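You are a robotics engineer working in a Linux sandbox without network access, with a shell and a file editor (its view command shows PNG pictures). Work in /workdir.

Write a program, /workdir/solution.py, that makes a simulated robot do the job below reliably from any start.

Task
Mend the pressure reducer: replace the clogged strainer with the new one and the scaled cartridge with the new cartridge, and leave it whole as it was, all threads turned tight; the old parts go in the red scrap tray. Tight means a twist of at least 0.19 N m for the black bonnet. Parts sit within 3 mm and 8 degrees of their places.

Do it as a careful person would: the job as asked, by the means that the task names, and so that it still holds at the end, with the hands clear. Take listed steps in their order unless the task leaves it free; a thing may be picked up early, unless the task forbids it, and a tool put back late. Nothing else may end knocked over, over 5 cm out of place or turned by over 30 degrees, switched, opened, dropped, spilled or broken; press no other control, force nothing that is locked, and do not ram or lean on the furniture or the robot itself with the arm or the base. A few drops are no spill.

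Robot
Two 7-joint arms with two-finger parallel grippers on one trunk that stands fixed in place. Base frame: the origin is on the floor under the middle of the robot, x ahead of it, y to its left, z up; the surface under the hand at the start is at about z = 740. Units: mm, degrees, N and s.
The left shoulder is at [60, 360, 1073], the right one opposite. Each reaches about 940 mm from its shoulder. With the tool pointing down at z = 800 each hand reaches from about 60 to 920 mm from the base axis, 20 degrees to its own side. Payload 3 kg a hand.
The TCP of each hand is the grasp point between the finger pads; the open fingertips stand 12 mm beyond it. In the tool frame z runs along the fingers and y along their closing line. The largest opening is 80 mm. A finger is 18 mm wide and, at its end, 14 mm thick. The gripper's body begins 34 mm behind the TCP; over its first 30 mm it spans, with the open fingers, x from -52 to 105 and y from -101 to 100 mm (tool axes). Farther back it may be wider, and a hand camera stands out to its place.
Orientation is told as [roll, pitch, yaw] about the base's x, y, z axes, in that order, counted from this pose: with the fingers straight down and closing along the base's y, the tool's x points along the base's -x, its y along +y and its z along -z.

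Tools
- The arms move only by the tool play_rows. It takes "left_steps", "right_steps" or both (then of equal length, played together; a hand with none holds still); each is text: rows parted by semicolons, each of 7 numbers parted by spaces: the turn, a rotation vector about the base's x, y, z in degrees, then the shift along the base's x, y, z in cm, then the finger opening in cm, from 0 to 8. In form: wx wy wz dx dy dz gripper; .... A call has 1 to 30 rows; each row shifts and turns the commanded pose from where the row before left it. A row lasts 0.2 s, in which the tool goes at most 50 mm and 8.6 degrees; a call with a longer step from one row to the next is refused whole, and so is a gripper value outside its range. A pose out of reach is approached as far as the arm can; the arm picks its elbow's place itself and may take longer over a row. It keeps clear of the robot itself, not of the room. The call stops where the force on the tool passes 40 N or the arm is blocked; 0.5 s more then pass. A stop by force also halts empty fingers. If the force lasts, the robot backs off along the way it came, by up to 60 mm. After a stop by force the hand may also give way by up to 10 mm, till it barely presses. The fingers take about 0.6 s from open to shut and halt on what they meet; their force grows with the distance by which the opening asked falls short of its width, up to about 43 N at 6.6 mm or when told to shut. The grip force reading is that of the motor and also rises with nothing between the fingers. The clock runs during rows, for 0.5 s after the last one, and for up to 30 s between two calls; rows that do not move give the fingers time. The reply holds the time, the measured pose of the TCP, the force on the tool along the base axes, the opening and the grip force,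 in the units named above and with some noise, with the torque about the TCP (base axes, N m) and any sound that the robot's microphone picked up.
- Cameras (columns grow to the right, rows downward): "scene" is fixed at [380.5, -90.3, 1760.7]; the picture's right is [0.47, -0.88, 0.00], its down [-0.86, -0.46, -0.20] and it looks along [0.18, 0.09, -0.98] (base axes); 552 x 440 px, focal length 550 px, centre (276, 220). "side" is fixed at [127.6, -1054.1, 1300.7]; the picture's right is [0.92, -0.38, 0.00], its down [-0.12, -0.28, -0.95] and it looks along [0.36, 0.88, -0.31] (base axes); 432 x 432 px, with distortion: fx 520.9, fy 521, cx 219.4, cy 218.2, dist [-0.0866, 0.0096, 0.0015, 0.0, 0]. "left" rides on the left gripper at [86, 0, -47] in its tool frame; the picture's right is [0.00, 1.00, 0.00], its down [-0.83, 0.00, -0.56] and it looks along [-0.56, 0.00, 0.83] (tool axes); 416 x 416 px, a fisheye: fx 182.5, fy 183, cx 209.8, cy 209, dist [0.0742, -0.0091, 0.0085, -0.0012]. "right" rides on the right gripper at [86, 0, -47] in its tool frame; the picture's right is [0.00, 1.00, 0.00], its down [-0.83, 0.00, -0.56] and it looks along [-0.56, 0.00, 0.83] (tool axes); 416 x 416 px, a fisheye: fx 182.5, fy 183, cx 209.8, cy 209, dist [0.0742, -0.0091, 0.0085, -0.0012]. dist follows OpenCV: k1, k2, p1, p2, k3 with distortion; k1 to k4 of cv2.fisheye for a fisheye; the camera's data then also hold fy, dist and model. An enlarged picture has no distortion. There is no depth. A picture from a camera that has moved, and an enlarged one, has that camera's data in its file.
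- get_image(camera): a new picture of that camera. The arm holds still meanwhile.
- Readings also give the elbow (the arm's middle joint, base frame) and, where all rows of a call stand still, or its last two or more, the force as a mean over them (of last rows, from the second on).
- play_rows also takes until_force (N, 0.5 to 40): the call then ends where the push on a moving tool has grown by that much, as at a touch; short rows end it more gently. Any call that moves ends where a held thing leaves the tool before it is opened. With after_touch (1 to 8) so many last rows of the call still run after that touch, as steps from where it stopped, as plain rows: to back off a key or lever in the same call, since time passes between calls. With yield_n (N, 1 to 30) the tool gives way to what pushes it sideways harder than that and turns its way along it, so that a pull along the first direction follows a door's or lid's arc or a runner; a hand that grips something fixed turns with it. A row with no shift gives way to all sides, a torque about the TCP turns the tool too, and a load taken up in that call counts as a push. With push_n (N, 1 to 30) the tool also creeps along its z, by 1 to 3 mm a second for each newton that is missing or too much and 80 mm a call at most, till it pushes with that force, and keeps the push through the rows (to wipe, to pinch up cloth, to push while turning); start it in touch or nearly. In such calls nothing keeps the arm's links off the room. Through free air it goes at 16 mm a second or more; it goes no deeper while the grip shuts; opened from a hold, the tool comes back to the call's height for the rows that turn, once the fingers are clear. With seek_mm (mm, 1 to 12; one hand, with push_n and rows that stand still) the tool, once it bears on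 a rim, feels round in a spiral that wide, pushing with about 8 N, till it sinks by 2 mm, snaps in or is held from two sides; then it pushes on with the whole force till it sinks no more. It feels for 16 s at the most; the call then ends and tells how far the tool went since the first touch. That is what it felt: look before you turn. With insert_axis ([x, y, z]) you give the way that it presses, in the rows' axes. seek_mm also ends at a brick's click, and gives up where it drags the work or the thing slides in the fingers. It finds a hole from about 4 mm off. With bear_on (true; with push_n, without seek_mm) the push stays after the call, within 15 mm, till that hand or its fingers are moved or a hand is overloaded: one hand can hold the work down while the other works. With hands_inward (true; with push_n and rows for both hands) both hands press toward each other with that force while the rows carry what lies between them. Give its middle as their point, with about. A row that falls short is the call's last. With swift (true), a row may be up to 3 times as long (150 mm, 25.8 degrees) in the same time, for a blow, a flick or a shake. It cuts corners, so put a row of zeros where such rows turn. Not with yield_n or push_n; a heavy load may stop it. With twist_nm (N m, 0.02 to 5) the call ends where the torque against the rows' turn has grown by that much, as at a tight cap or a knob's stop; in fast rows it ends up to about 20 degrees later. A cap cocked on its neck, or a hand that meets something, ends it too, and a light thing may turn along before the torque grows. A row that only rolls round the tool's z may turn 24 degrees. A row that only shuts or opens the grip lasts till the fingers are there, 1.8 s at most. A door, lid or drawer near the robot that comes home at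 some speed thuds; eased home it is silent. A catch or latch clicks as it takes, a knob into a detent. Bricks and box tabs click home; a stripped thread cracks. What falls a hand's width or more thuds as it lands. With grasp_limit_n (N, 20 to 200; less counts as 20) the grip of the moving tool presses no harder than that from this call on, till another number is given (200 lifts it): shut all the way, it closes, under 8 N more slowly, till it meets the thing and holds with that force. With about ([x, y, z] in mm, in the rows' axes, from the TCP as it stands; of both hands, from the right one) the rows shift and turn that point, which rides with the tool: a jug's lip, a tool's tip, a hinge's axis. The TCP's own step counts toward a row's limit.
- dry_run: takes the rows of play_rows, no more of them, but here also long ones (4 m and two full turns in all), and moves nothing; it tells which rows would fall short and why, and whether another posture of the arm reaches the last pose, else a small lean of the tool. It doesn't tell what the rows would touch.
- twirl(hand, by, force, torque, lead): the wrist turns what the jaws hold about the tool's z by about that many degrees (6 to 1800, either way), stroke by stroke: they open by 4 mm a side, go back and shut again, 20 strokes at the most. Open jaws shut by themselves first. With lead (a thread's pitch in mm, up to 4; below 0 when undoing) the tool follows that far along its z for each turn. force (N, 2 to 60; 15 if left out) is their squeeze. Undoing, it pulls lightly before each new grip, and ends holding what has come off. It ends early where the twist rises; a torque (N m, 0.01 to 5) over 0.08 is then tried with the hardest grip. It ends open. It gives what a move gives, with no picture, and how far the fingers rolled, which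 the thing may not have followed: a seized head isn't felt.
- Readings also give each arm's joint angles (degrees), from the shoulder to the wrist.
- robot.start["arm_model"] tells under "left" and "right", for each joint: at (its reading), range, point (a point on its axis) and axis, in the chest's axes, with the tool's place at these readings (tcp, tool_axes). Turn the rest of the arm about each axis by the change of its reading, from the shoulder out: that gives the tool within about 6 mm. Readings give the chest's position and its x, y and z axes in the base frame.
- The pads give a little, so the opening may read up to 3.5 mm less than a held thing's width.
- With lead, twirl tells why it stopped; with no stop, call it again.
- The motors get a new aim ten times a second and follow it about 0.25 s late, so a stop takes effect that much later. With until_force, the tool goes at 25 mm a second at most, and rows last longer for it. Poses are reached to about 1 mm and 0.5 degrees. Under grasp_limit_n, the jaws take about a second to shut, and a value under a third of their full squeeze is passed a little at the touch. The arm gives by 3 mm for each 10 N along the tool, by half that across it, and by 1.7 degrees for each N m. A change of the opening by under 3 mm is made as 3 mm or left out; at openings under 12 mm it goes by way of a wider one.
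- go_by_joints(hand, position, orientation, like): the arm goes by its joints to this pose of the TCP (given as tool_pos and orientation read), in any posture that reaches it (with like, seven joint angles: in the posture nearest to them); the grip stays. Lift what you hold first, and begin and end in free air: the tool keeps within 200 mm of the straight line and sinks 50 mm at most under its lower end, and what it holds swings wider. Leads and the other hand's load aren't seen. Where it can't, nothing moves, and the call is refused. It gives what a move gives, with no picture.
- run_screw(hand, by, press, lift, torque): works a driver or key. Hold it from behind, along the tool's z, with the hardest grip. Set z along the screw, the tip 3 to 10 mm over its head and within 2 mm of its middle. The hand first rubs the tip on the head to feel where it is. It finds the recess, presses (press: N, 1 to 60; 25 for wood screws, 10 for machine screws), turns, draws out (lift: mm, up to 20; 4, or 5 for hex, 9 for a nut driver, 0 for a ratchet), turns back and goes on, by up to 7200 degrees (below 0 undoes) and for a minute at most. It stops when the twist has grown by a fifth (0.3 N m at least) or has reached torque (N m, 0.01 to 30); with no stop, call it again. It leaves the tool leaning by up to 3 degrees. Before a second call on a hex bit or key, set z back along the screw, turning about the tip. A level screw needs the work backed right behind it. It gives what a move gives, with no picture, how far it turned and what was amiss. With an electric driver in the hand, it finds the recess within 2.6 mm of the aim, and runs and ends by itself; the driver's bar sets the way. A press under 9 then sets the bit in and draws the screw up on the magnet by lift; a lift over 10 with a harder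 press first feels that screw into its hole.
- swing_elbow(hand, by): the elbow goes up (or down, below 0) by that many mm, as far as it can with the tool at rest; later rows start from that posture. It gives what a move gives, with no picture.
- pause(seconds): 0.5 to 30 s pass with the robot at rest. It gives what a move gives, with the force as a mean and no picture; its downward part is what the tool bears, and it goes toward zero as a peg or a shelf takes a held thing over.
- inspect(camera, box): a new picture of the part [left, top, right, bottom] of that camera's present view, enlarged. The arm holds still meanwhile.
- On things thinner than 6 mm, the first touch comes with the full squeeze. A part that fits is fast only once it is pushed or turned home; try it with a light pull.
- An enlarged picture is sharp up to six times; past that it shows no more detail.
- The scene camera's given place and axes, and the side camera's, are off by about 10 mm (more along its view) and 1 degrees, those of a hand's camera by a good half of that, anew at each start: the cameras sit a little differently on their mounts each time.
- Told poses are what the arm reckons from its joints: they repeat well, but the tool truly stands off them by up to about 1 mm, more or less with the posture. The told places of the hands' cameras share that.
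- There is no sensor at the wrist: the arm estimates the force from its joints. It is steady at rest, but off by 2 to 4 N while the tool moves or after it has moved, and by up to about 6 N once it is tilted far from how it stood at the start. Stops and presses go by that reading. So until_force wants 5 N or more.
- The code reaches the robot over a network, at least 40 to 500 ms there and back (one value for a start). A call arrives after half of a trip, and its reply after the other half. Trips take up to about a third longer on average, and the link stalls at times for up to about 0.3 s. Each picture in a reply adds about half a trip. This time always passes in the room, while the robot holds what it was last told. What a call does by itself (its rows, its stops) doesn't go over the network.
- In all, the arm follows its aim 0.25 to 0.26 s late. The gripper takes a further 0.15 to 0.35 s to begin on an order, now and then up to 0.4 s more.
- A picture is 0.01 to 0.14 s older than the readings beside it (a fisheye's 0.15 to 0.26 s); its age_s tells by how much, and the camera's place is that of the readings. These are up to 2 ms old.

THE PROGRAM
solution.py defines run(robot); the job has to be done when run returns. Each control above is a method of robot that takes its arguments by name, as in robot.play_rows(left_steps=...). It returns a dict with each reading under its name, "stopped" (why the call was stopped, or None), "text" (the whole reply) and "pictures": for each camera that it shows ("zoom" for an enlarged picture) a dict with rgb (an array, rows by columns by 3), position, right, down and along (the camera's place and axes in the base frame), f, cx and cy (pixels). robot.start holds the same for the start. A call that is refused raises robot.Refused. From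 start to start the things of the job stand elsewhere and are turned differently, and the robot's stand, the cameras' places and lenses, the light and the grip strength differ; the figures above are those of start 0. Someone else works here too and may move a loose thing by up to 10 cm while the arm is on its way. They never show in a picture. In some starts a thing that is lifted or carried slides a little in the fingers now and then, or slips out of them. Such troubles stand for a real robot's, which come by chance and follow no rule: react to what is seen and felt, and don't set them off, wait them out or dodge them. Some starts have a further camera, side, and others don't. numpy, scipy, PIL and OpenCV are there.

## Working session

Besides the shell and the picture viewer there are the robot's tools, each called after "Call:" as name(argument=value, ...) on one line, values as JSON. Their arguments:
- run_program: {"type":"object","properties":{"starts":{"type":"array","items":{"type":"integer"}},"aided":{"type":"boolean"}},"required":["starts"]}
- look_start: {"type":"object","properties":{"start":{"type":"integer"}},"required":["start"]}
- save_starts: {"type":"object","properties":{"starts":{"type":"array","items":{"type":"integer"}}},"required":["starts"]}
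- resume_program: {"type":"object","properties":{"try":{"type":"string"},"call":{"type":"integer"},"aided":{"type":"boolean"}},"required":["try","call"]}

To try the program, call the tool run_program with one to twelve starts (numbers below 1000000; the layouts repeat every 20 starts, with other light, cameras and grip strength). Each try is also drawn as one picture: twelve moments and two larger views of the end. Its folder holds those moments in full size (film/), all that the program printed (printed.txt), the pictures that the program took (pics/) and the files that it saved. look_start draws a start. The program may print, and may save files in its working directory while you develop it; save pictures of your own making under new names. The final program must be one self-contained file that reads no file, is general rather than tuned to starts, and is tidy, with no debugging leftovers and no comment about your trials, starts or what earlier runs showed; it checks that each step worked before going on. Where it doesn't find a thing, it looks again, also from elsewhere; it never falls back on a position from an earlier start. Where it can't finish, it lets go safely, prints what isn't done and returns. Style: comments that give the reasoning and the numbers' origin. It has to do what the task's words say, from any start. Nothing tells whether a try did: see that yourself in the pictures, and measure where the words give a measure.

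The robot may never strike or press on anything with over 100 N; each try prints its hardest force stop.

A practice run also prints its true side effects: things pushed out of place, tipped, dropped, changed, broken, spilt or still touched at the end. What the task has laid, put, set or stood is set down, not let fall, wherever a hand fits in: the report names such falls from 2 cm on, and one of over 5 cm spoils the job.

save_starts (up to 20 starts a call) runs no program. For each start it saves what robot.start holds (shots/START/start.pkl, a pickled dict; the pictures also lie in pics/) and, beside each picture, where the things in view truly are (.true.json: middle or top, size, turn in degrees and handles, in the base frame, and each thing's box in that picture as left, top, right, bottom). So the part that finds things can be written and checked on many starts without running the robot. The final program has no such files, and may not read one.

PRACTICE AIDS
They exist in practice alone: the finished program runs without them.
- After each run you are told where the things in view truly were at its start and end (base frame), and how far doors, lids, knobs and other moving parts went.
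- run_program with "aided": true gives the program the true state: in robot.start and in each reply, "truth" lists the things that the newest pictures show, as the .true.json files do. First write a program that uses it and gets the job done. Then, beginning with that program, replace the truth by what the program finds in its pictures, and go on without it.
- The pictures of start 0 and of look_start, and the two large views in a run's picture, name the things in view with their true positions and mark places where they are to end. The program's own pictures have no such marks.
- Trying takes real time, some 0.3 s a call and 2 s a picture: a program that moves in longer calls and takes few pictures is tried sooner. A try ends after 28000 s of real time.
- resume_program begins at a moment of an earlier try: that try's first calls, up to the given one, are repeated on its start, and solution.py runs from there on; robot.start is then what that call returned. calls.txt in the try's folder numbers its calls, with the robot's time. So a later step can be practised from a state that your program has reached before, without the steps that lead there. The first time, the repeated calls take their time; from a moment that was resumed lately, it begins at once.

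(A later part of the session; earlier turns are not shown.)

View /workdir/runs/013_start0/film.png

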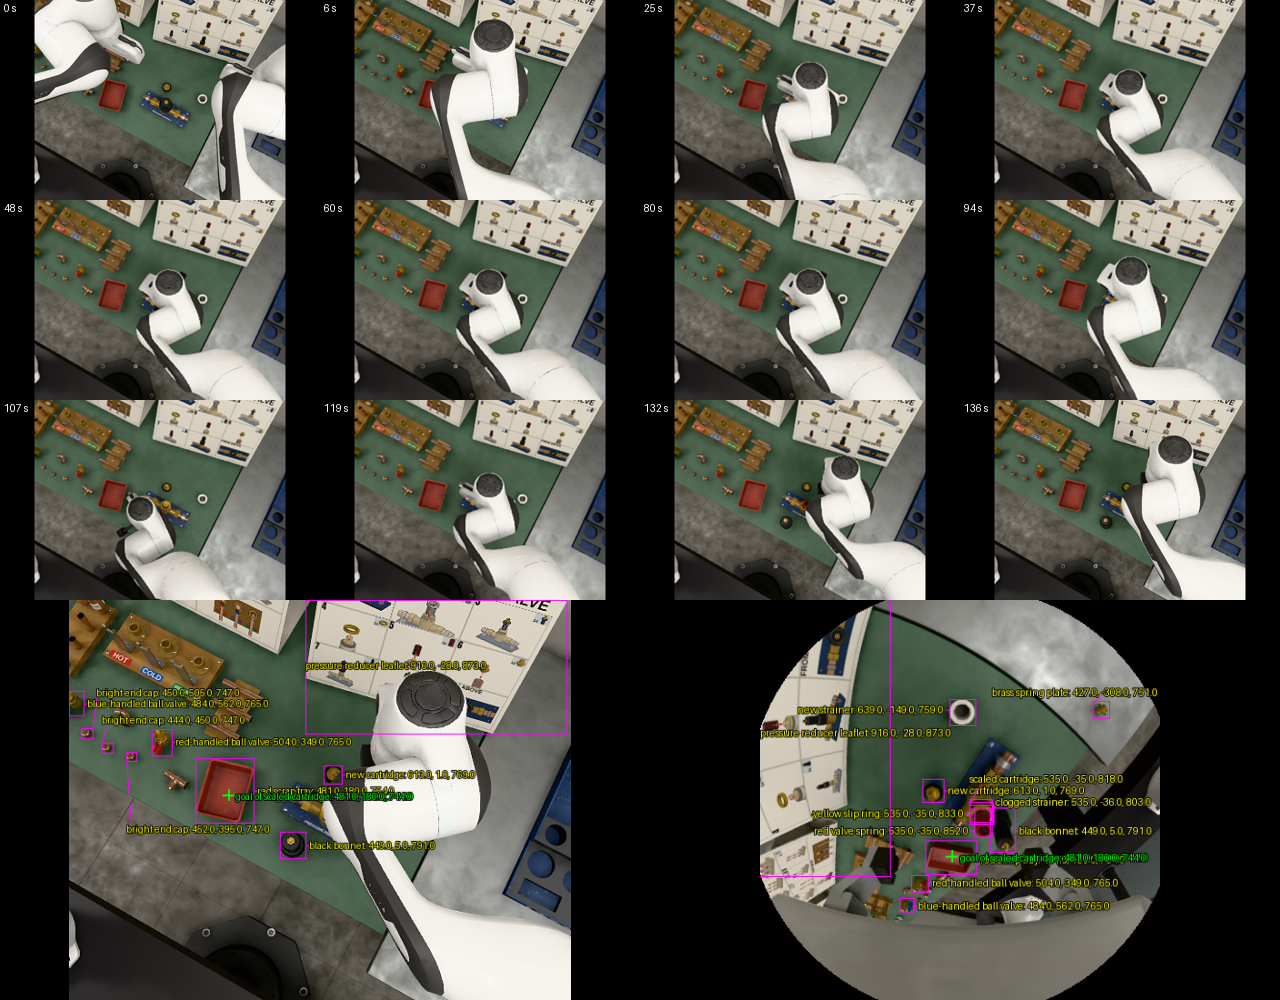

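```bash
cd /workdir; ls; ls dev runs; cat dev/a1.py
```

```text
dev
mont.py
pics
runs
shots
solution.py
start0
dev:
a1.py
e1.py
e2.py
e3.py
e4.py
e5.py
e6.py
e7.py
e8.py
e9.py
lib0.py

runs:
002_start2
003_start2
004_start2
005_start2
006_start2
007_start2
008_start2
009_start2
010_start2
010_start23
011_start2
012_start12
012_start3
013_start0
013_start1
013_start10
013_start11
013_start13
013_start3
013_start4
013_start5
013_start6
013_start7
013_start8
013_start9
import math, pickle, builtins
import numpy as np, cv2
from scipy.spatial.transform import Rotation
_log = open('log.txt', 'w')
def log(*a): builtins.print(*a, file=_log, flush=True)
DOWN = np.diag([-1.0, 1.0, -1.0])
TABLE = 740.0
def attitude(yaw, pitch=0.0):
    return Rotation.from_euler('xyz', [0, pitch, yaw], degrees=True).as_matrix() @ DOWN
class Dropped(Exception): pass
class Arm:
    def __init__(s, robot, side):
        s.robot, s.side = robot, side
        s.read(robot.start); s.aim = s.pos.copy(); s.yaw = robot.start[side+'_orientation'][2]; s.aim_rot = s.rot.copy(); s.opening = 80
    def read(s, r):
        k = s.side + '_'
        s.pos = np.array(r[k+'tool_pos']); s.rpy = r[k+'orientation']
        s.rot = Rotation.from_euler('xyz', s.rpy, degrees=True).as_matrix() @ DOWN
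        s.gap = r[k+'finger_gap']; s.force = np.array(r[k+'wrist_force']); s.torque = np.array(r[k+'torque']); s.last = r
    def play(s, rows, **o):
        tot = np.round(np.cumsum([[*w, *(np.array(d)/10)] for w, d in rows], 0), 2)
        q = np.diff(tot, axis=0, prepend=np.zeros((1, 6))); rows = [(v[:3], v[3:]*10) for v in q]
        text = '; '.join(' '.join('%.2f' % v for v in (*w, *(np.array(d)/10), s.opening/10)) for w, d in rows)
        r = s.robot.play_rows(**{s.side+'_steps': text}, **o)
        s.read(r)
        extra = r['text'].split('chest axes')[1].split('\n')[1:]
        if extra and 'changed by as much' not in extra[0]: log('   >>', r['time'], s.pos, s.gap, extra)
        if r['stopped'] or 'push_n' in o:
            s.aim, s.aim_rot = s.pos.copy(), s.rot.copy()
            s.yaw += (s.rpy[2] - s.yaw + 180) % 360 - 180
        else:
            for w, d in rows:
                s.aim = s.aim + d; s.yaw += w[2]; s.aim_rot = Rotation.from_rotvec(w, degrees=True).as_matrix() @ s.aim_rot
        return r['stopped']
    def go(s, pos=None, yaw=None, step=35, turn=8, settle=0, **o):
        pos = s.aim if pos is None else np.array(pos, float)
        yaw = s.yaw if yaw is None else yaw
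        n = max(1, math.ceil(np.linalg.norm(pos-s.aim)/step), math.ceil(abs(yaw-s.yaw)/turn))
        w = np.array([0, 0, (yaw-s.yaw)/n]); d = (pos-s.aim)/n
        fix = Rotation.from_matrix(attitude(s.yaw) @ s.aim_rot.T).as_rotvec(degrees=True); fix[2] = 0
        rows = [(w, d)]*n + [(np.zeros(3), np.zeros(3))]*settle
        if np.linalg.norm(fix) > 0.05: rows = [(fix, np.zeros(3))] + rows
        for i in range(0, len(rows), 30):
            st = s.play(rows[i:i+30], **o)
            if st: return st
    def to_z(s, z, **o): return s.go([*s.aim[:2], z], **o)
    def grip(s, opening, **o):
        s.opening = opening
        return s.play([(np.zeros(3), np.zeros(3))], **o)
    def show(s, tag): log(tag, 't', s.last['time'], s.pos, s.rpy, 'F', s.force, 'T', s.torque, 'gap', s.gap, s.last[s.side+'_gripper_force'])
def project(c, P):
    P = np.asarray(P, float) - c['position']
    x, y, z = P @ c['right'], P @ c['down'], P @ c['along']
    r = np.hypot(x, y); t = np.arctan2(r, z); k = c['dist']
    td = t*(1+k[0]*t**2+k[1]*t**4+k[2]*t**6+k[3]*t**8)
    return np.stack([c['f']*x/np.maximum(r,1e-9)*td+c['cx'], c['fy']*y/np.maximum(r,1e-9)*td+c['cy']], -1)
NAMES = dict(bonnet='black bonnet', spring='red valve spring', ring='yellow slip ring', oldc='scaled cartridge', olds='clogged strainer', news='new strainer', newc='new cartridge')
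# radius, height, grip height, seat height, width
P = dict(bonnet=(24.5,102,73,66,36), spring=(12.5,55,26,92,24), ring=(18.5,8,13,89,37), oldc=(18.5,59,56,49,14), olds=(18.5,39,44,44,37), news=(18.5,39,44,44,37), newc=(18.5,59,56,49,14))
YAWS = np.arange(-45, 181, 15.)
def gaps(xy, z, yaws, obst, leaf):
    """xy (n,2) -> clearance (n, yaws)"""
    xy = np.atleast_2d(xy); a = np.radians(np.atleast_1d(yaws)); c, s = np.cos(a), np.sin(a)
    out = np.full((len(xy), len(a)), 200.)
    for x, y, r, top in obst:
        dx, dy = x-xy[:, :1], y-xy[:, 1:2]
        u, v = -(dx*c+dy*s), -dx*s+dy*c
        if top > z+34-6: out = np.minimum(out, np.hypot(np.maximum(np.maximum(u-105, -52-u), 0), np.maximum(abs(v)-101, 0))-r)
        if top > z-12-6: out = np.minimum(out, np.hypot(np.maximum(abs(u)-12, 0), np.maximum(abs(v)-45, 0))-r)
    p, n = leaf
    for u in (-52, 105):
        for v in (-101, 101):
            cx, cy = xy[:, :1]-u*c-v*s, xy[:, 1:2]-u*s+v*c
            out = np.minimum(out, (p[0]-cx)*n[0]+(p[1]-cy)*n[1]+0.45*(z+34-TABLE))
    return out
class Job:
    def __init__(s, robot):
        s.robot = robot; s.arm = Arm(robot, 'right'); s.truth = {}; s.data = []
        s.note(robot.start); s.cam = robot.start['pictures']['right']
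    def note(s, r):
        for t in r.get('truth', []):
            n = t['name']; o = s.truth.get(n)
            if o and 'centre' in t and n in ('new strainer','new cartridge','red scrap tray','black bonnet','red valve spring','yellow slip ring','pressure reducer leaflet') and n != getattr(s, 'held', None) and np.linalg.norm(np.array(o['centre'])-t['centre']) > 6:
                log('   MOVED', n, o['centre'], t['centre'], t['tilt'], 'arm', s.arm.pos)
            s.truth[n] = t
    def keep(s, tag, p, r):
        p = dict(p); p['rgb'] = cv2.imencode('.png', p['rgb'])[1]
        s.data.append(dict(tag=tag, pic=p, pos=s.arm.pos.copy(), rot=s.arm.rot.copy(), gap=s.arm.gap, truth=dict(s.truth)))
    def wide(s, tag):
        r = s.robot.get_image(camera='right'); s.note(r); s.keep(tag, r['pictures']['right'], r)
    def zoom(s, tag, pt, rad):
        a = s.arm
        c = dict(s.cam); c['position'] = a.pos + a.rot @ [86, 0, -47]; c['right'] = a.rot @ [0,1,0]; c['down'] = a.rot @ [-.827,0,-.562]; c['along'] = a.rot @ [-.562,0,.827]
        u, v = project(c, pt); half = 190*math.atan(rad/np.linalg.norm(np.array(pt)-c['position']))
        r = s.robot.inspect(camera='right', box=[int(max(0,u-half)), int(max(0,v-half)), int(min(416,u+half)), int(min(416,v+half))]); s.note(r); s.keep(tag, r['pictures']['zoom'], r)
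    def foot(s, n):
        t = s.truth[NAMES[n]]; return np.array([*t['centre'][:2], t['foot_top_z'][0]])
    def obst(s, skip=None):
        V = s.V; o = [(V[0], V[1], 23, 816)] + [(V[0], V[1]+d, 18, 790) for d in (-80,-55,-30,30,55,80)]
        for n in P:
            if n != skip and NAMES[n] in s.truth:
                f = s.foot(n); o.append((f[0], f[1], P[n][0], f[2]+P[n][1]))
        return o
    def travel(s, xy, z, yaw, held=None):
        a = s.arm; o = s.obst(held)
        path = np.linspace([*a.aim[:2], a.yaw], [*xy, yaw], 30)
        h = max(z, a.aim[2])
        if held:
            for x, y, r, top in o + [(*s.truth['scrap']['top'][:2], 70, 768)]:
                if np.min(np.hypot(path[:,0]-x, path[:,1]-y)) < r + P[held][0] + 10: h = max(h, top + P[held][2] + 10)
        while h < 1100 and min(gaps(p[:2], h, p[2], o, s.leaf)[0,0] for p in path) < 10: h += 10
        for st in (lambda: a.to_z(h), lambda: a.go([*xy, h], yaw), lambda: a.to_z(z, settle=1)):
            r = st()
            if r: raise Dropped(r)
    def best_yaw(s, xy, z, skip):
        g = gaps(xy, z, YAWS, s.obst(skip), s.leaf)[0]
        k = np.argmax(np.minimum(g, 25) - 0.03*abs(YAWS-s.arm.yaw) - 0.02*abs(YAWS))
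        log('  yaw', YAWS[k], 'clear', round(g[k],1))
        return YAWS[k]
    def spot(s, n):
        V = s.V
        gx, gy = np.meshgrid(np.arange(-105, 200, 10.), np.arange(-150, 200, 10.)); c = np.stack([gx.ravel(), gy.ravel()], 1) + V
        o = s.obst(n) + [(V[0], V[1], 23, 887 if n == 'bonnet' else 848)]
        tray = s.truth['scrap']['top']
        free = np.minimum((s.leaf[0]-c) @ s.leaf[1] - 20, np.hypot(*(c-tray[:2]).T)-70)
        free = np.minimum(free, np.hypot(np.maximum(abs(c[:,0]-V[0])-32, 0), np.maximum(abs(c[:,1]-V[1])-95, 0)))
        for x, y, r, top in o: free = np.minimum(free, np.hypot(c[:,0]-x, c[:,1]-y)-r)
        score = np.minimum(np.minimum(free-P[n][0], gaps(c, TABLE+P[n][2], YAWS, o, s.leaf).max(1)), 25)
        later = [(s.foot(m)[:2], TABLE+P[m][2], m) for m in ('news', 'newc', 'bonnet', 'spring') if m != n and NAMES[m] in s.truth and s.foot(m)[2] < 750] + [(np.array(tray[:2]), 788, None)]
        best = None
        for k in np.argsort(-(score - 0.03*np.hypot(*(c-V).T)))[:400]:
            v = min([score[k]] + [gaps(p, z, YAWS, [q for q in s.obst(m) if q[3] <= 850 or m in ('bonnet',)] + [(*c[k], P[n][0], TABLE+P[n][1])], s.leaf).max() for p, z, m in later])
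            v2 = v - 0.03*np.hypot(*(c[k]-V))
            if best is None or v2 > best[0]: best = (v2, v, c[k])
        log('spot', n, best[2], best[2]-V, round(best[1],1))
        return best[2]
    def look(s, tag, n, foot=None):
        f = s.foot(n) if foot is None else foot
        s.zoom(tag, f+[0,0,P[n][1]/2], max(P[n][1]/2, P[n][0])+16)
    def inhand(s, tag, n):
        a = s.arm
        s.zoom(tag, a.pos+[0,0,-P[n][2]/2-3], P[n][2]/2+26)
        t = s.truth[NAMES[n]]
        log('   inhand', tag, (s.foot(n)+[0,0,P[n][2]]-a.pos).round(1), 'tilt', t['tilt'], 'gap', a.gap)
    def approach(s, n):
        a = s.arm
        for k in range(4):
            f = s.foot(n); z = f[2]+P[n][2]
            yaw = 0 if np.hypot(*(f[:2]-s.V)) < 10 else s.best_yaw(f[:2], z, n)
            a.opening = P[n][4]+20
            s.travel(f[:2], max(z+45, f[2]+P[n][1]+25), yaw)
            s.wide('wide before '+n); s.look('before '+n, n, f)
            if np.linalg.norm(s.foot(n)-f) < 3: break
        st = a.to_z(z, step=12)
        s.look('at '+n, n, f)
    def take(s, n):
        a = s.arm
        s.approach(n)
        a.grip(0, grasp_limit_n=200); a.show('grip '+n); s.held = NAMES[n]
        s.inhand('gripped '+n, n)
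    def lift(s, n, clear):
        a = s.arm
        st = a.to_z(a.aim[2]+clear+6, step=10)
        if st: raise Dropped(st)
        s.inhand('lifted '+n, n)
    def put(s, n, foot, depth, yaw):
        a = s.arm; z = foot[2]+P[n][2]
        s.travel(foot[:2], z+depth+14, yaw, n)
        s.wide('wide over '+n); s.inhand('over '+n, n)
        off = s.foot(n)+[0,0,P[n][2]]-a.pos
        if np.linalg.norm(off) < 1.6: off *= 0
        a.go([*(foot[:2]-off[:2]), z+depth+4-off[2]], step=5)
        st = a.to_z(z-3-off[2], step=1.5 if depth < 40 else 3, until_force=6); a.show('down '+n)
        if st and 'changed by' not in st: raise Dropped(st)
        if a.pos[2]+off[2] > z+2 and n != 'bonnet':
            a.play([(np.zeros(3), np.zeros(3))]*5, push_n=5, seek_mm=2.5); a.show('seek '+n)
        s.inhand('down '+n, n)
    def release(s, n):
        a = s.arm
        a.grip(P[n][4]+16); f = s.foot(n); s.held = None
        a.to_z(max(a.aim[2]+45, f[2]+P[n][1]+25), step=20, settle=1)
        s.look('after '+n, n); t = s.truth[NAMES[n]]; log('   placed', n, t['centre'], t['tilt'])
    def run(s):
        a = s.arm
        Arm(s.robot, 'left').go([400, 480, 1150], 0)
        a.go([560, -20, 1080], 0, settle=1); s.wide('survey0')
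        r = s.robot.get_image(camera='scene'); s.note(r); s.keep('scene', r['pictures']['scene'], r)
        s.V = V = s.foot('bonnet')[:2]
        a.go([V[0]+86, V[1], 1040], 0, settle=1); s.wide('survey1'); s.zoom('survey1z', [V[0]+60, V[1], 740], 220)
        t = s.truth['pressure reducer leaflet']; an = math.radians(t['yaw']+90); nrm = np.array([math.cos(an), math.sin(an)])
        s.leaf = (np.array(t['centre'][:2]) - 96.5*nrm, nrm)
        for yaw, dx, z in ((0, 60, 1000), (180, 0, 940), (90, 0, 940), (0, 0, 940), (-60, 0, 940)):
            a.go([V[0]+dx, V[1], z], yaw, settle=1); s.look('calib', 'bonnet')
        a.opening = 55; a.go([*V, 879], -50, step=15); s.look('calib', 'bonnet'); s.held = NAMES['bonnet']
        for i in range(6):
            a.grip(0, grasp_limit_n=200); a.go(a.aim+[0,0,7/6], 175, turn=15)
            if i in (0, 5): a.show('undo'); s.inhand('undo', 'bonnet')
            if i < 5:
                a.grip(48); a.play([(np.array([0,0,-22.5]), np.zeros(3))]*10)
        s.lift('bonnet', 76)
        for n, clear in (('bonnet', 0), ('spring', 16), ('ring', 19)):
            if n != 'bonnet': s.take(n); s.lift(n, clear)
            p = s.spot(n); s.put(n, np.array([*p, TABLE]), 0, s.best_yaw(p, TABLE+P[n][2], n)); s.release(n)
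        for n, clear, side in (('oldc', 34, 1), ('olds', 32, -1)):
            s.take(n); s.lift(n, clear)
            for k in range(3):
                t = s.truth['scrap']; an = math.radians(t['yaw']+90); p = np.array(t['top'][:2]) + side*26*np.array([math.cos(an), math.sin(an)])
                yaw = (t['yaw']+90+45) % 180 - 45
                yaws = [y for y in (yaw, yaw+180) if y <= 185]
                g = gaps(p, 744+P[n][2], yaws, s.obst(n), s.leaf)[0]; yaw = yaws[int(np.argmax(np.minimum(g, 20)))]; log('  tray yaw', yaw, g)
                s.travel(p, 744+P[n][2]+45, yaw, n); s.wide('tray')
                if s.truth['scrap']['top'] == t['top']: break
            s.put(n, np.array([*p, 744]), 0, yaw); s.release(n)
        s.travel(V, 870, 0); s.zoom('body', [*V, 805], 40)
        for n, depth in (('news', 32), ('newc', 34), ('ring', 19), ('spring', 16), ('bonnet', 74)):
            s.take(n); s.lift(n, 10)
            s.put(n, np.array([*V, TABLE+P[n][3]+(7 if n == 'bonnet' else 0)]), depth, 130 if n == 'bonnet' else 0)
            if n != 'bonnet': s.release(n)
        for i in range(9):
            a.go([*V, a.aim[2]], 130)
            t0 = a.torque[2]
            st = a.play([(np.array([0,0,-12]), np.array([0,0,-1/15]))]*15, twist_nm=0.3, grasp_limit_n=28); a.show('screw'); log('   lag', round(a.rpy[2]-a.yaw, 2))
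            if i >= 5: s.inhand('screw', 'bonnet'); log('   yaw', s.truth['black bonnet']['yaw'])
            if st:
                a.grip(48); a.show('open'); a.go(yaw=60, turn=20); a.show('back'); a.grip(0); a.show('shut')
                for k in range(10):
                    a.go(yaw=a.yaw-6, turn=3); a.show('  tight'); log('   lag', round(a.rpy[2]-a.yaw, 2))
                    if k % 2: s.wide('tight'); log('   yaw', s.truth['black bonnet']['yaw'])
                break
            a.grip(48); a.play([(np.array([0,0,22.5]), np.zeros(3))]*8); a.grip(0)
        s.release('bonnet'); log(s.truth['black bonnet'])
def run(robot):
    j = Job(robot)
    try:
        j.run()
    except Dropped as e:
        log('DROPPED', j.held, e, j.arm.pos)
        robot.pause(seconds=2)
        j.arm.opening = 80
        j.wide('dropped0'); j.arm.to_z(1000); j.wide('dropped1'); r = robot.get_image(camera='scene'); j.note(r)
        for n in list(NAMES.values())+['brass spring plate']: log('    ', j.truth.get(n))
    finally:
        pickle.dump(j.data, open('data.pkl', 'wb'))
```

```bash
cd /workdir; cat dev/lib0.py; cat mont.py; ls shots/0 shots/0/pics; ls runs/013_start1; cat runs/013_start1/log.txt | head -150
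```

```text
import numpy as np, json, math
from PIL import Image
from scipy.spatial.transform import Rotation as Rot
R0 = np.diag([-1.0, 1.0, -1.0])
def rpy2R(o):
    return Rot.from_euler('xyz', o, degrees=True).as_matrix() @ R0
class B:
    def __init__(s, robot):
        s.r = robot; s.last = robot.start; s.grip = {h: s.last[h+'_finger_gap'] for h in ('left','right')}
        s.truth = {}
        s.note(s.last)
        s.cp = {h: s.pos(h) for h in ('left','right')}; s.cR = {h: s.R(h) for h in ('left','right')}
    def note(s, r):
        if 'left_tool_pos' in r or 'right_tool_pos' in r:
            s.last = {**s.last, **r}
        for t in r.get('truth', []) or []:
            s.truth[t['name']] = t
        return r
    def pos(s, h): return np.array(s.last[h+'_tool_pos'], float)
    def R(s, h): return rpy2R(s.last[h+'_orientation'])
    def show(s, h, tag=''):
        L = s.last
        print(tag, 't', L['time'], L[h+'_tool_pos'], L[h+'_orientation'], 'F', L[h+'_wrist_force'], 'T', L[h+'_torque'], 'gap', L[h+'_finger_gap'], L[h+'_gripper_force'], 'J', L[h+'_joint angles'], 'stop', L['stopped'])
    def rows(s, h, rows, **kw):
        txt = '; '.join(' '.join('%.4f' % v for v in r) for r in rows)
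        r = s.note(s.r.play_rows(**{h+'_steps': txt}, **kw))
        for q in rows:
            s.cp[h] = s.cp[h] + 10*np.array(q[3:6]); s.cR[h] = Rot.from_rotvec(q[:3], degrees=True).as_matrix() @ s.cR[h]
        extra = r['text'].split('chest axes')[1].split('\n')[1:]
        if extra: print('   >>', extra)
        if r['stopped'] or 'push_n' in kw or 'yield_n' in kw: s.sync(h)
        return r
    def sync(s, h):
        s.cp[h] = s.pos(h); s.cR[h] = s.R(h)
    def turn(s, h, by, dz=0, astep=20, grip=None, **kw):
        if grip is not None: s.grip[h] = grip
        n = math.ceil(abs(by)/astep)
        return s.rows(h, [[0,0,by/n,0,0,dz/10/n,min(8,s.grip[h]/10)]]*n, **kw)
    def move(s, h, p=None, o=None, grip=None, step=40, astep=8, **kw):
        if grip is not None: s.grip[h] = grip
        d = np.zeros(3) if p is None else np.array(p, float) - s.cp[h]
        w = np.zeros(3) if o is None else Rot.from_matrix(rpy2R(o) @ s.cR[h].T).as_rotvec(degrees=True)
        n = max(1, math.ceil(np.linalg.norm(d)/step), math.ceil(np.linalg.norm(w)/astep))
        row = list(w/n) + list(d/n/10) + [min(8, s.grip[h]/10)]
        while n > 0:
            r = s.rows(h, [row]*min(n, 30), **kw); n -= 30
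            if r['stopped']: break
        return r
    def img(s, cam, name=None):
        r = s.note(s.r.get_image(camera=cam))
        if name: Image.fromarray(r['pictures'][cam]['rgb']).save(name+'.png')
        return r['pictures'][cam]
    def zoom(s, cam, box, name=None):
        r = s.note(s.r.inspect(camera=cam, box=[int(v) for v in box]))
        if name: Image.fromarray(r['pictures']['zoom']['rgb']).save(name+'.png')
        return r['pictures']['zoom']
def project(c, P):
    P = np.asarray(P, float) - c['position']
    x, y, z = P @ c['right'], P @ c['down'], P @ c['along']
    fy = c.get('fy', c['f'])
    if c.get('model') == 'fisheye':
        r = np.hypot(x, y); t = np.arctan2(r, z); k = c['dist']
        td = t*(1+k[0]*t**2+k[1]*t**4+k[2]*t**6+k[3]*t**8)
        a, b = x/np.maximum(r,1e-9)*td, y/np.maximum(r,1e-9)*td
    else:
        a, b = x/z, y/z
        if c.get('model') == 'radial':
            k1,k2,p1,p2,k3 = c['dist']; r2 = a*a+b*b; q = 1+k1*r2+k2*r2**2+k3*r2**3
            a, b = a*q+2*p1*a*b+p2*(r2+2*a*a), b*q+p1*(r2+2*b*b)+2*p2*a*b
    return np.stack([c['f']*a+c['cx'], fy*b+c['cy']], -1)
def zoom_at(b, cam, cdata, P, half, name=None):
    u, v = project(cdata, P)
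    return b.zoom(cam, [u-half, v-half, u+half, v+half], name)
import builtins
_log = open('log.txt', 'w')
def print(*a):
    builtins.print(*a, file=_log, flush=True)
import sys, numpy as np
from PIL import Image, ImageDraw
def mont(files, out, cols=3, scale=1.0, label=True):
    ims=[Image.open(f).convert('RGB') for f in files]
    ims=[i.resize((int(i.width*scale),int(i.height*scale)),Image.LANCZOS) for i in ims]
    W=max(i.width for i in ims);H=max(i.height for i in ims)
    rows=(len(ims)+cols-1)//cols
    M=Image.new('RGB',(W*cols,H*rows))
    d=ImageDraw.Draw(M)
    for k,i in enumerate(ims):
        M.paste(i,((k%cols)*W,(k//cols)*H))
        if label: d.text(((k%cols)*W+3,(k//cols)*H+2),'/'.join(files[k].split('/')[-3:]),fill=(255,255,0))
    M.save(out)
if __name__=='__main__':
    mont(sys.argv[4:],sys.argv[1],int(sys.argv[2]),float(sys.argv[3]))
shots/0:
pics
start.pkl

shots/0/pics:
000_left.json
000_left.png
000_left.true.json
000_right.json
000_right.png
000_right.true.json
000_scene.json
000_scene.png
000_scene.true.json
000_side.json
000_side.png
000_side.true.json
calls.txt
data.pkl
film
film.png
log.txt
pics
printed.txt
solution.py
undo t 30.2 [485.8 -35.1 880.2] [-0.1, 0.2, 175.3] F [ 5.8  2.2 -1.1] T [0.01 0.1  0.2 ] gap 35.8 39.0
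   inhand undo [-0.8  0.1 -0.2] tilt 0 gap 35.8
undo t 77.0 [485.5 -35.1 886.1] [-0.2, 0.3, 175.0] F [ 0.6  1.9 -0.4] T [ 0.12 -0.2   0.08] gap 35.8 38.4
   inhand undo [-0.5  0.1 -0.1] tilt 0 gap 35.8
   inhand lifted bonnet [-1.   0.1  0.1] tilt 0 gap 35.8
spot bonnet [390.   5.] [-95.  40.] 25.0
  yaw 0.0 clear 24.5
   inhand over bonnet [-0.2  0.   0. ] tilt 0 gap 35.8
down bonnet t 91.0 [390.3   4.9 812.6] [-0.1, 0.1, -0.2] F [0.4 0.1 1.5] T [-0.09  0.13  0.18] gap 35.8 38.3
   inhand down bonnet [-0.3  0.1  0.4] tilt 0 gap 35.8
   placed bonnet [390.0, 5.0, 791.0] 0
grip spring t 101.1 [484.8 -35.3 857.6] [-0.1, 0.0, 0.4] F [0.2 0.2 0.8] T [-0.13  0.05  0.19] gap 23.4 39.0
   inhand gripped spring [0.2 0.3 0.4] tilt 0 gap 23.4
   inhand lifted spring [0.2 0.1 0. ] tilt 0 gap 23.4
spot spring [590.  15.] [105.  50.] 25.0
  yaw 180.0 clear 30.0
   inhand over spring [-1.9  0.3  1.1] tilt 0 gap 23.4
down spring t 113.8 [592.1  14.6 765.1] [-0.1, -0.2, 179.9] F [ 0.9 -0.3  1.6] T [-0.01  0.1   0.13] gap 23.4 38.8
   inhand down spring [-1.1  0.4  0.9] tilt 0 gap 23.4
   placed spring [590.0, 15.0, 760.0] 0
grip ring t 128.1 [484.4 -35.5 841.9] [0.4, 0.0, 0.3] F [0.3 0.  0.7] T [0.04 0.12 0.09] gap 36.2 38.5
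   inhand gripped ring [0.6 0.5 0.1] tilt 0 gap 36.2
   inhand lifted ring [0.7 0.3 0. ] tilt 0 gap 36.2
spot ring [ 380. -145.] [-105. -110.] 25.0
  yaw 0.0 clear 24.5
   inhand over ring [ 0.7  0.4 -0.2] tilt 0 gap 36.2
down ring t 137.0 [ 380.  -145.2  753.3] [0.0, 0.2, 0.3] F [-0.1 -0.7  1.9] T [-0.05  0.05  0.06] gap 36.2 39.0
   inhand down ring [ 1.   0.2 -0.3] tilt 0 gap 36.2
   placed ring [381.0, -145.0, 744.0] 0
grip oldc t 147.2 [484.2 -35.4 844.6] [0.2, -0.1, 0.2] F [0.7 0.  1.6] T [0.14 0.16 0.15] gap 14.1 38.8
   inhand gripped oldc [0.8 0.4 0.4] tilt 0 gap 14.1
   inhand lifted oldc [0.2 0.6 0.6] tilt 0 gap 14.1
  tray yaw -19.0 [31.14799201 31.14799201]
   inhand over oldc [ 1.1 -0.9  0.7] tilt 0 gap 14.1
down oldc t 158.9 [445.4 151.8 799.8] [0.3, 0.0, -19.0] F [0.8 1.4 0.8] T [-0.15  0.12  0.2 ] gap 14.1 39.4
   inhand down oldc [ 0.6 -0.8  0.2] tilt 0 gap 14.1
   placed oldc [446.0, 151.0, 773.0] 0
grip olds t 169.3 [484.9 -35.5 827.7] [0.0, 0.1, -0.1] F [ 1.  -0.3  0.7] T [0.   0.13 0.05] gap 35.8 39.3
   inhand gripped olds [0.1 0.5 0.3] tilt 0 gap 35.8
   inhand lifted olds [-0.2  0.4  0.5] tilt 0 gap 35.8
  tray yaw -19.0 [22.06807778 22.06807778]
   inhand over olds [-0.3  0.   0.1] tilt 1 gap 35.8
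down olds t 181.2 [396.8 168.6 787.6] [-0.2, 0.0, -19.1] F [0.6 0.  5.9] T [-0.15  0.16  0.18] gap 35.8 38.8
   inhand down olds [ 0.2 -0.6  0.4] tilt 0 gap 35.8
   placed olds [397.0, 168.0, 763.0] 0
  yaw 60.0 clear 30.9
grip news t 197.3 [ 481.1 -183.4  783.7] [-0.2, 0.0, 60.1] F [1.3 0.9 0.9] T [-0.02  0.18  0.09] gap 36.8 38.8
   inhand gripped news [-0.1  0.4  0.3] tilt 0 gap 36.8
   inhand lifted news [-0.6  1.1  0.8] tilt 0 gap 36.8
   inhand over news [-0.4  0.2  0.3] tilt 1 gap 36.8
down news t 211.0 [485.  -35.4 827.8] [0.0, -0.1, 0.2] F [0.8 0.2 0.5] T [-0.02  0.11  0.07] gap 36.8 38.4
   inhand down news [0.  0.4 0.2] tilt 0 gap 36.8
   placed news [485.0, -35.0, 803.0] 0
  yaw 0.0 clear 70.0
grip newc t 221.0 [ 584.3 -136.4  796. ] [-0.2, 0.1, -0.3] F [ 1.5 -0.1  1.2] T [0.05 0.27 0.07] gap 14.4 38.5
   inhand gripped newc [0.7 0.4 0. ] tilt 0 gap 14.4
   inhand lifted newc [ 0.6  0.9 -0.4] tilt 0 gap 14.4
   inhand over newc [0.  0.1 0. ] tilt 0 gap 14.1
down newc t 233.6 [484.3 -34.8 845.1] [-0.1, 0.1, -0.3] F [0.3 0.1 0.5] T [0.   0.08 0.12] gap 14.1 39.4
   inhand down newc [ 0.7 -0.2 -0.1] tilt 0 gap 14.1
   placed newc [485.0, -35.0, 818.0] 0
  yaw 0.0 clear 24.5
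grip ring t 244.5 [ 381.5 -144.9  752.7] [-0.1, -0.1, 0.2] F [ 0.8 -0.5  0.9] T [0.03 0.12 0.1 ] gap 35.8 39.5
   inhand gripped ring [-0.5 -0.1  0.3] tilt 0 gap 35.8
   inhand lifted ring [-1.4 -0.1  0.5] tilt 0 gap 35.8
   inhand over ring [-1.7  0.   0.5] tilt 0 gap 35.8
down ring t 255.7 [487.7 -35.3 841.8] [-0.1, -0.1, 0.2] F [ 0.4 -0.2  1. ] T [0.07 0.12 0.04] gap 35.8 39.2
   inhand down ring [-1.7  0.3  0.2] tilt 0 gap 35.8
   placed ring [486.0, -35.0, 833.0] 0
  yaw 180.0 clear 30.0
grip spring t 269.6 [589.6  14.9 765.3] [0.0, -0.2, 179.8] F [ 0.2 -0.1  0.2] T [0.06 0.14 0.18] gap 23.4 38.9
   inhand gripped spring [1.4 0.1 0.7] tilt 0 gap 23.4
   inhand lifted spring [0.7 0.6 0.6] tilt 0 gap 23.4
   inhand over spring [-2.9  0.3  0. ] tilt 0 gap 23.4
down spring t 283.9 [487.6 -35.3 857.8] [0.1, -0.1, -0.3] F [0.3 0.  0.3] T [0.12 0.03 0.24] gap 23.4 39.4
   inhand down spring [-2.6  0.3  0.2] tilt 0 gap 23.4
   placed spring [485.0, -35.0, 852.0] 0
  yaw 0.0 clear 24.5
grip bonnet t 294.5 [389.3   5.2 812.7] [-0.3, 0.1, 0.1] F [0.1 0.5 0.5] T [-0.03  0.11  0.15] gap 35.8 39.2
   inhand gripped bonnet [ 0.7 -0.2  0.3] tilt 0 gap 35.8
   inhand lifted bonnet [ 0.3 -0.2  0.2] tilt 0 gap 35.8
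   inhand over bonnet [-1.6  1.   0.3] tilt 0 gap 35.8
down bonnet t 310.3 [486.6 -35.7 885.9] [-0.1, 0.4, 129.9] F [0.8 0.6 1. ] T [0.07 0.09 0.28] gap 35.5 38.7
   inhand down bonnet [-1.6  0.7  0.1] tilt 0 gap 35.5
screw t 315.1 [485.1 -34.  885. ] [0.2, -0.2, -49.8] F [ 2.2  3.2 -1.3] T [0.09 0.   0.13] gap 35.8 23.8
   lag 0.2
screw t 325.6 [486.  -35.3 884.1] [0.2, -0.3, -49.6] F [4.7 2.1 0.9] T [0.05 0.31 0.13] gap 35.8 23.3
   lag 0.4
screw t 336.2 [486.1 -35.3 883.4] [0.1, -0.3, -49.7] F [5.3 2.6 0.3] T [0.05 0.14 0.1 ] gap 35.8 23.9
   lag 0.3
screw t 348.4 [486.1 -35.1 882.3] [0.0, -0.5, -49.6] F [ 3.1 -0.2  0.9] T [-0.03 -0.05  0.1 ] gap 35.8 23.8
   lag 0.4
screw t 361.3 [486.1 -35.4 881.1] [0.3, -0.4, -49.8] F [5.6 3.  0.2] T [-0.11  0.26  0.13] gap 35.8 23.0
   lag 0.2
screw t 371.6 [486.5 -35.3 880.3] [0.2, -0.4, -49.8] F [ 6.  -1.9 -0.2] T [0.14 0.18 0.32] gap 35.5 23.9
   lag 0.2
   inhand screw [-1.5  0.3 -0.3] tilt 0 gap 35.5
   yaw 135.0
   >> 382.5 [486.6 -35.4 879. ] 34.9 ['stopped in row 15 (right hand): the torque grew by the amount asked; the commanded pose is now the measured one']
screw t 382.5 [486.6 -35.4 879. ] [0.0, -0.4, -39.1] F [2.6 0.2 1.2] T [-0.11  0.23  0.14] gap 34.9 21.2
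   lag -0.0
   inhand screw [-1.6  0.4  0. ] tilt 0 gap 34.9
   yaw -39.0
open t 383.9 [486.5 -35.4 879. ] [0.0, -0.4, -39.1] F [1.  1.3 0.5] T [-0.12  0.18  0.22] gap 48.0 0.0
back t 385.7 [486.6 -34.9 879.4] [0.2, 0.1, 60.5] F [-0.2  0.3 -0.8] T [ 0.1   0.11 -0.04] gap 48.0 0.0
shut t 387.1 [485.9 -34.8 879.3] [0.3, 0.1, 60.0] F [-2.9  1.5  0.4] T [ 0.1   0.08 -0.11] gap 35.8 26.6
  tight t 388.1 [485.9 -34.8 879.3] [0.3, 0.1, 54.9] F [-3.3  2.1 -0.2] T [-0.02 -0.06  0.38] gap 35.8 26.5
   lag 0.9
  tight t 389.6 [485.3 -35.5 879.4] [0.0, 0.1, 48.9] F [-2.6  0.8  2.1] T [0.06 0.15 0.38] gap 35.5 21.4
   lag 0.9
   yaw -45.0
  tight t 391.3 [485.7 -35.1 879.5] [0.0, 0.2, 43.4] F [-1.8  0.3  1.3] T [0.03 0.35 0.73] gap 35.2 23.2
   lag 1.4
  tight t 392.3 [485.7 -35.1 879.5] [0.0, 0.0, 37.1] F [-1.4  2.7  1.7] T [-0.12  0.17  0.68] gap 35.8 26.7
   lag 1.1
   yaw -45.0
  tight t 394.0 [485.5 -35.2 879.5] [0.0, 0.1, 30.9] F [-3.3  1.3  1.8] T [0.07 0.09 0.58] gap 36.2 23.6
   lag 0.9
  tight t 395.0 [485.6 -35.1 879.6] [0.0, 0.1, 24.8] F [-3.  1.  3.] T [0.   0.18 0.55] gap 36.2 23.4
   lag 0.8
   yaw -45.0
  tight t 396.2 [486.4 -34.7 879.6] [0.0, 0.1, 18.1] F [-1.4  0.4  2.6] T [0.   0.14 0.33] gap 35.5 21.3
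   lag 0.1
  tight t 397.7 [486.  -34.8 879.6] [0.0, 0.0, 13.1] F [-2.1 -0.8  2.7] T [ 0.03 -0.06  0.74] gap 35.2 23.6
   lag 1.1
   yaw -45.0
  tight t 398.8 [486.5 -34.8 879.6] [0.0, -0.1, 7.2] F [ 1.1 -0.5  1.5] T [0.19 0.   0.65] gap 35.8 26.3
   lag 1.2
  tight t 400.4 [485.7 -34.7 879.5] [0.0, -0.2, 0.9] F [-0.7 -1.1  2.6] T [0.15 0.18 0.57] gap 36.2 23.4
   lag 0.9
   yaw -45.0
   placed bonnet [485.0, -35.0, 857.0] 0
{'name': 'black bonnet', 'centre': [485.0, -35.0, 857.0], 'size': [49.0, 49.0, 102.0], 'yaw': -45.0, 'tilt': 0, 'foot_top_z': [806.0, 908.0]}
```

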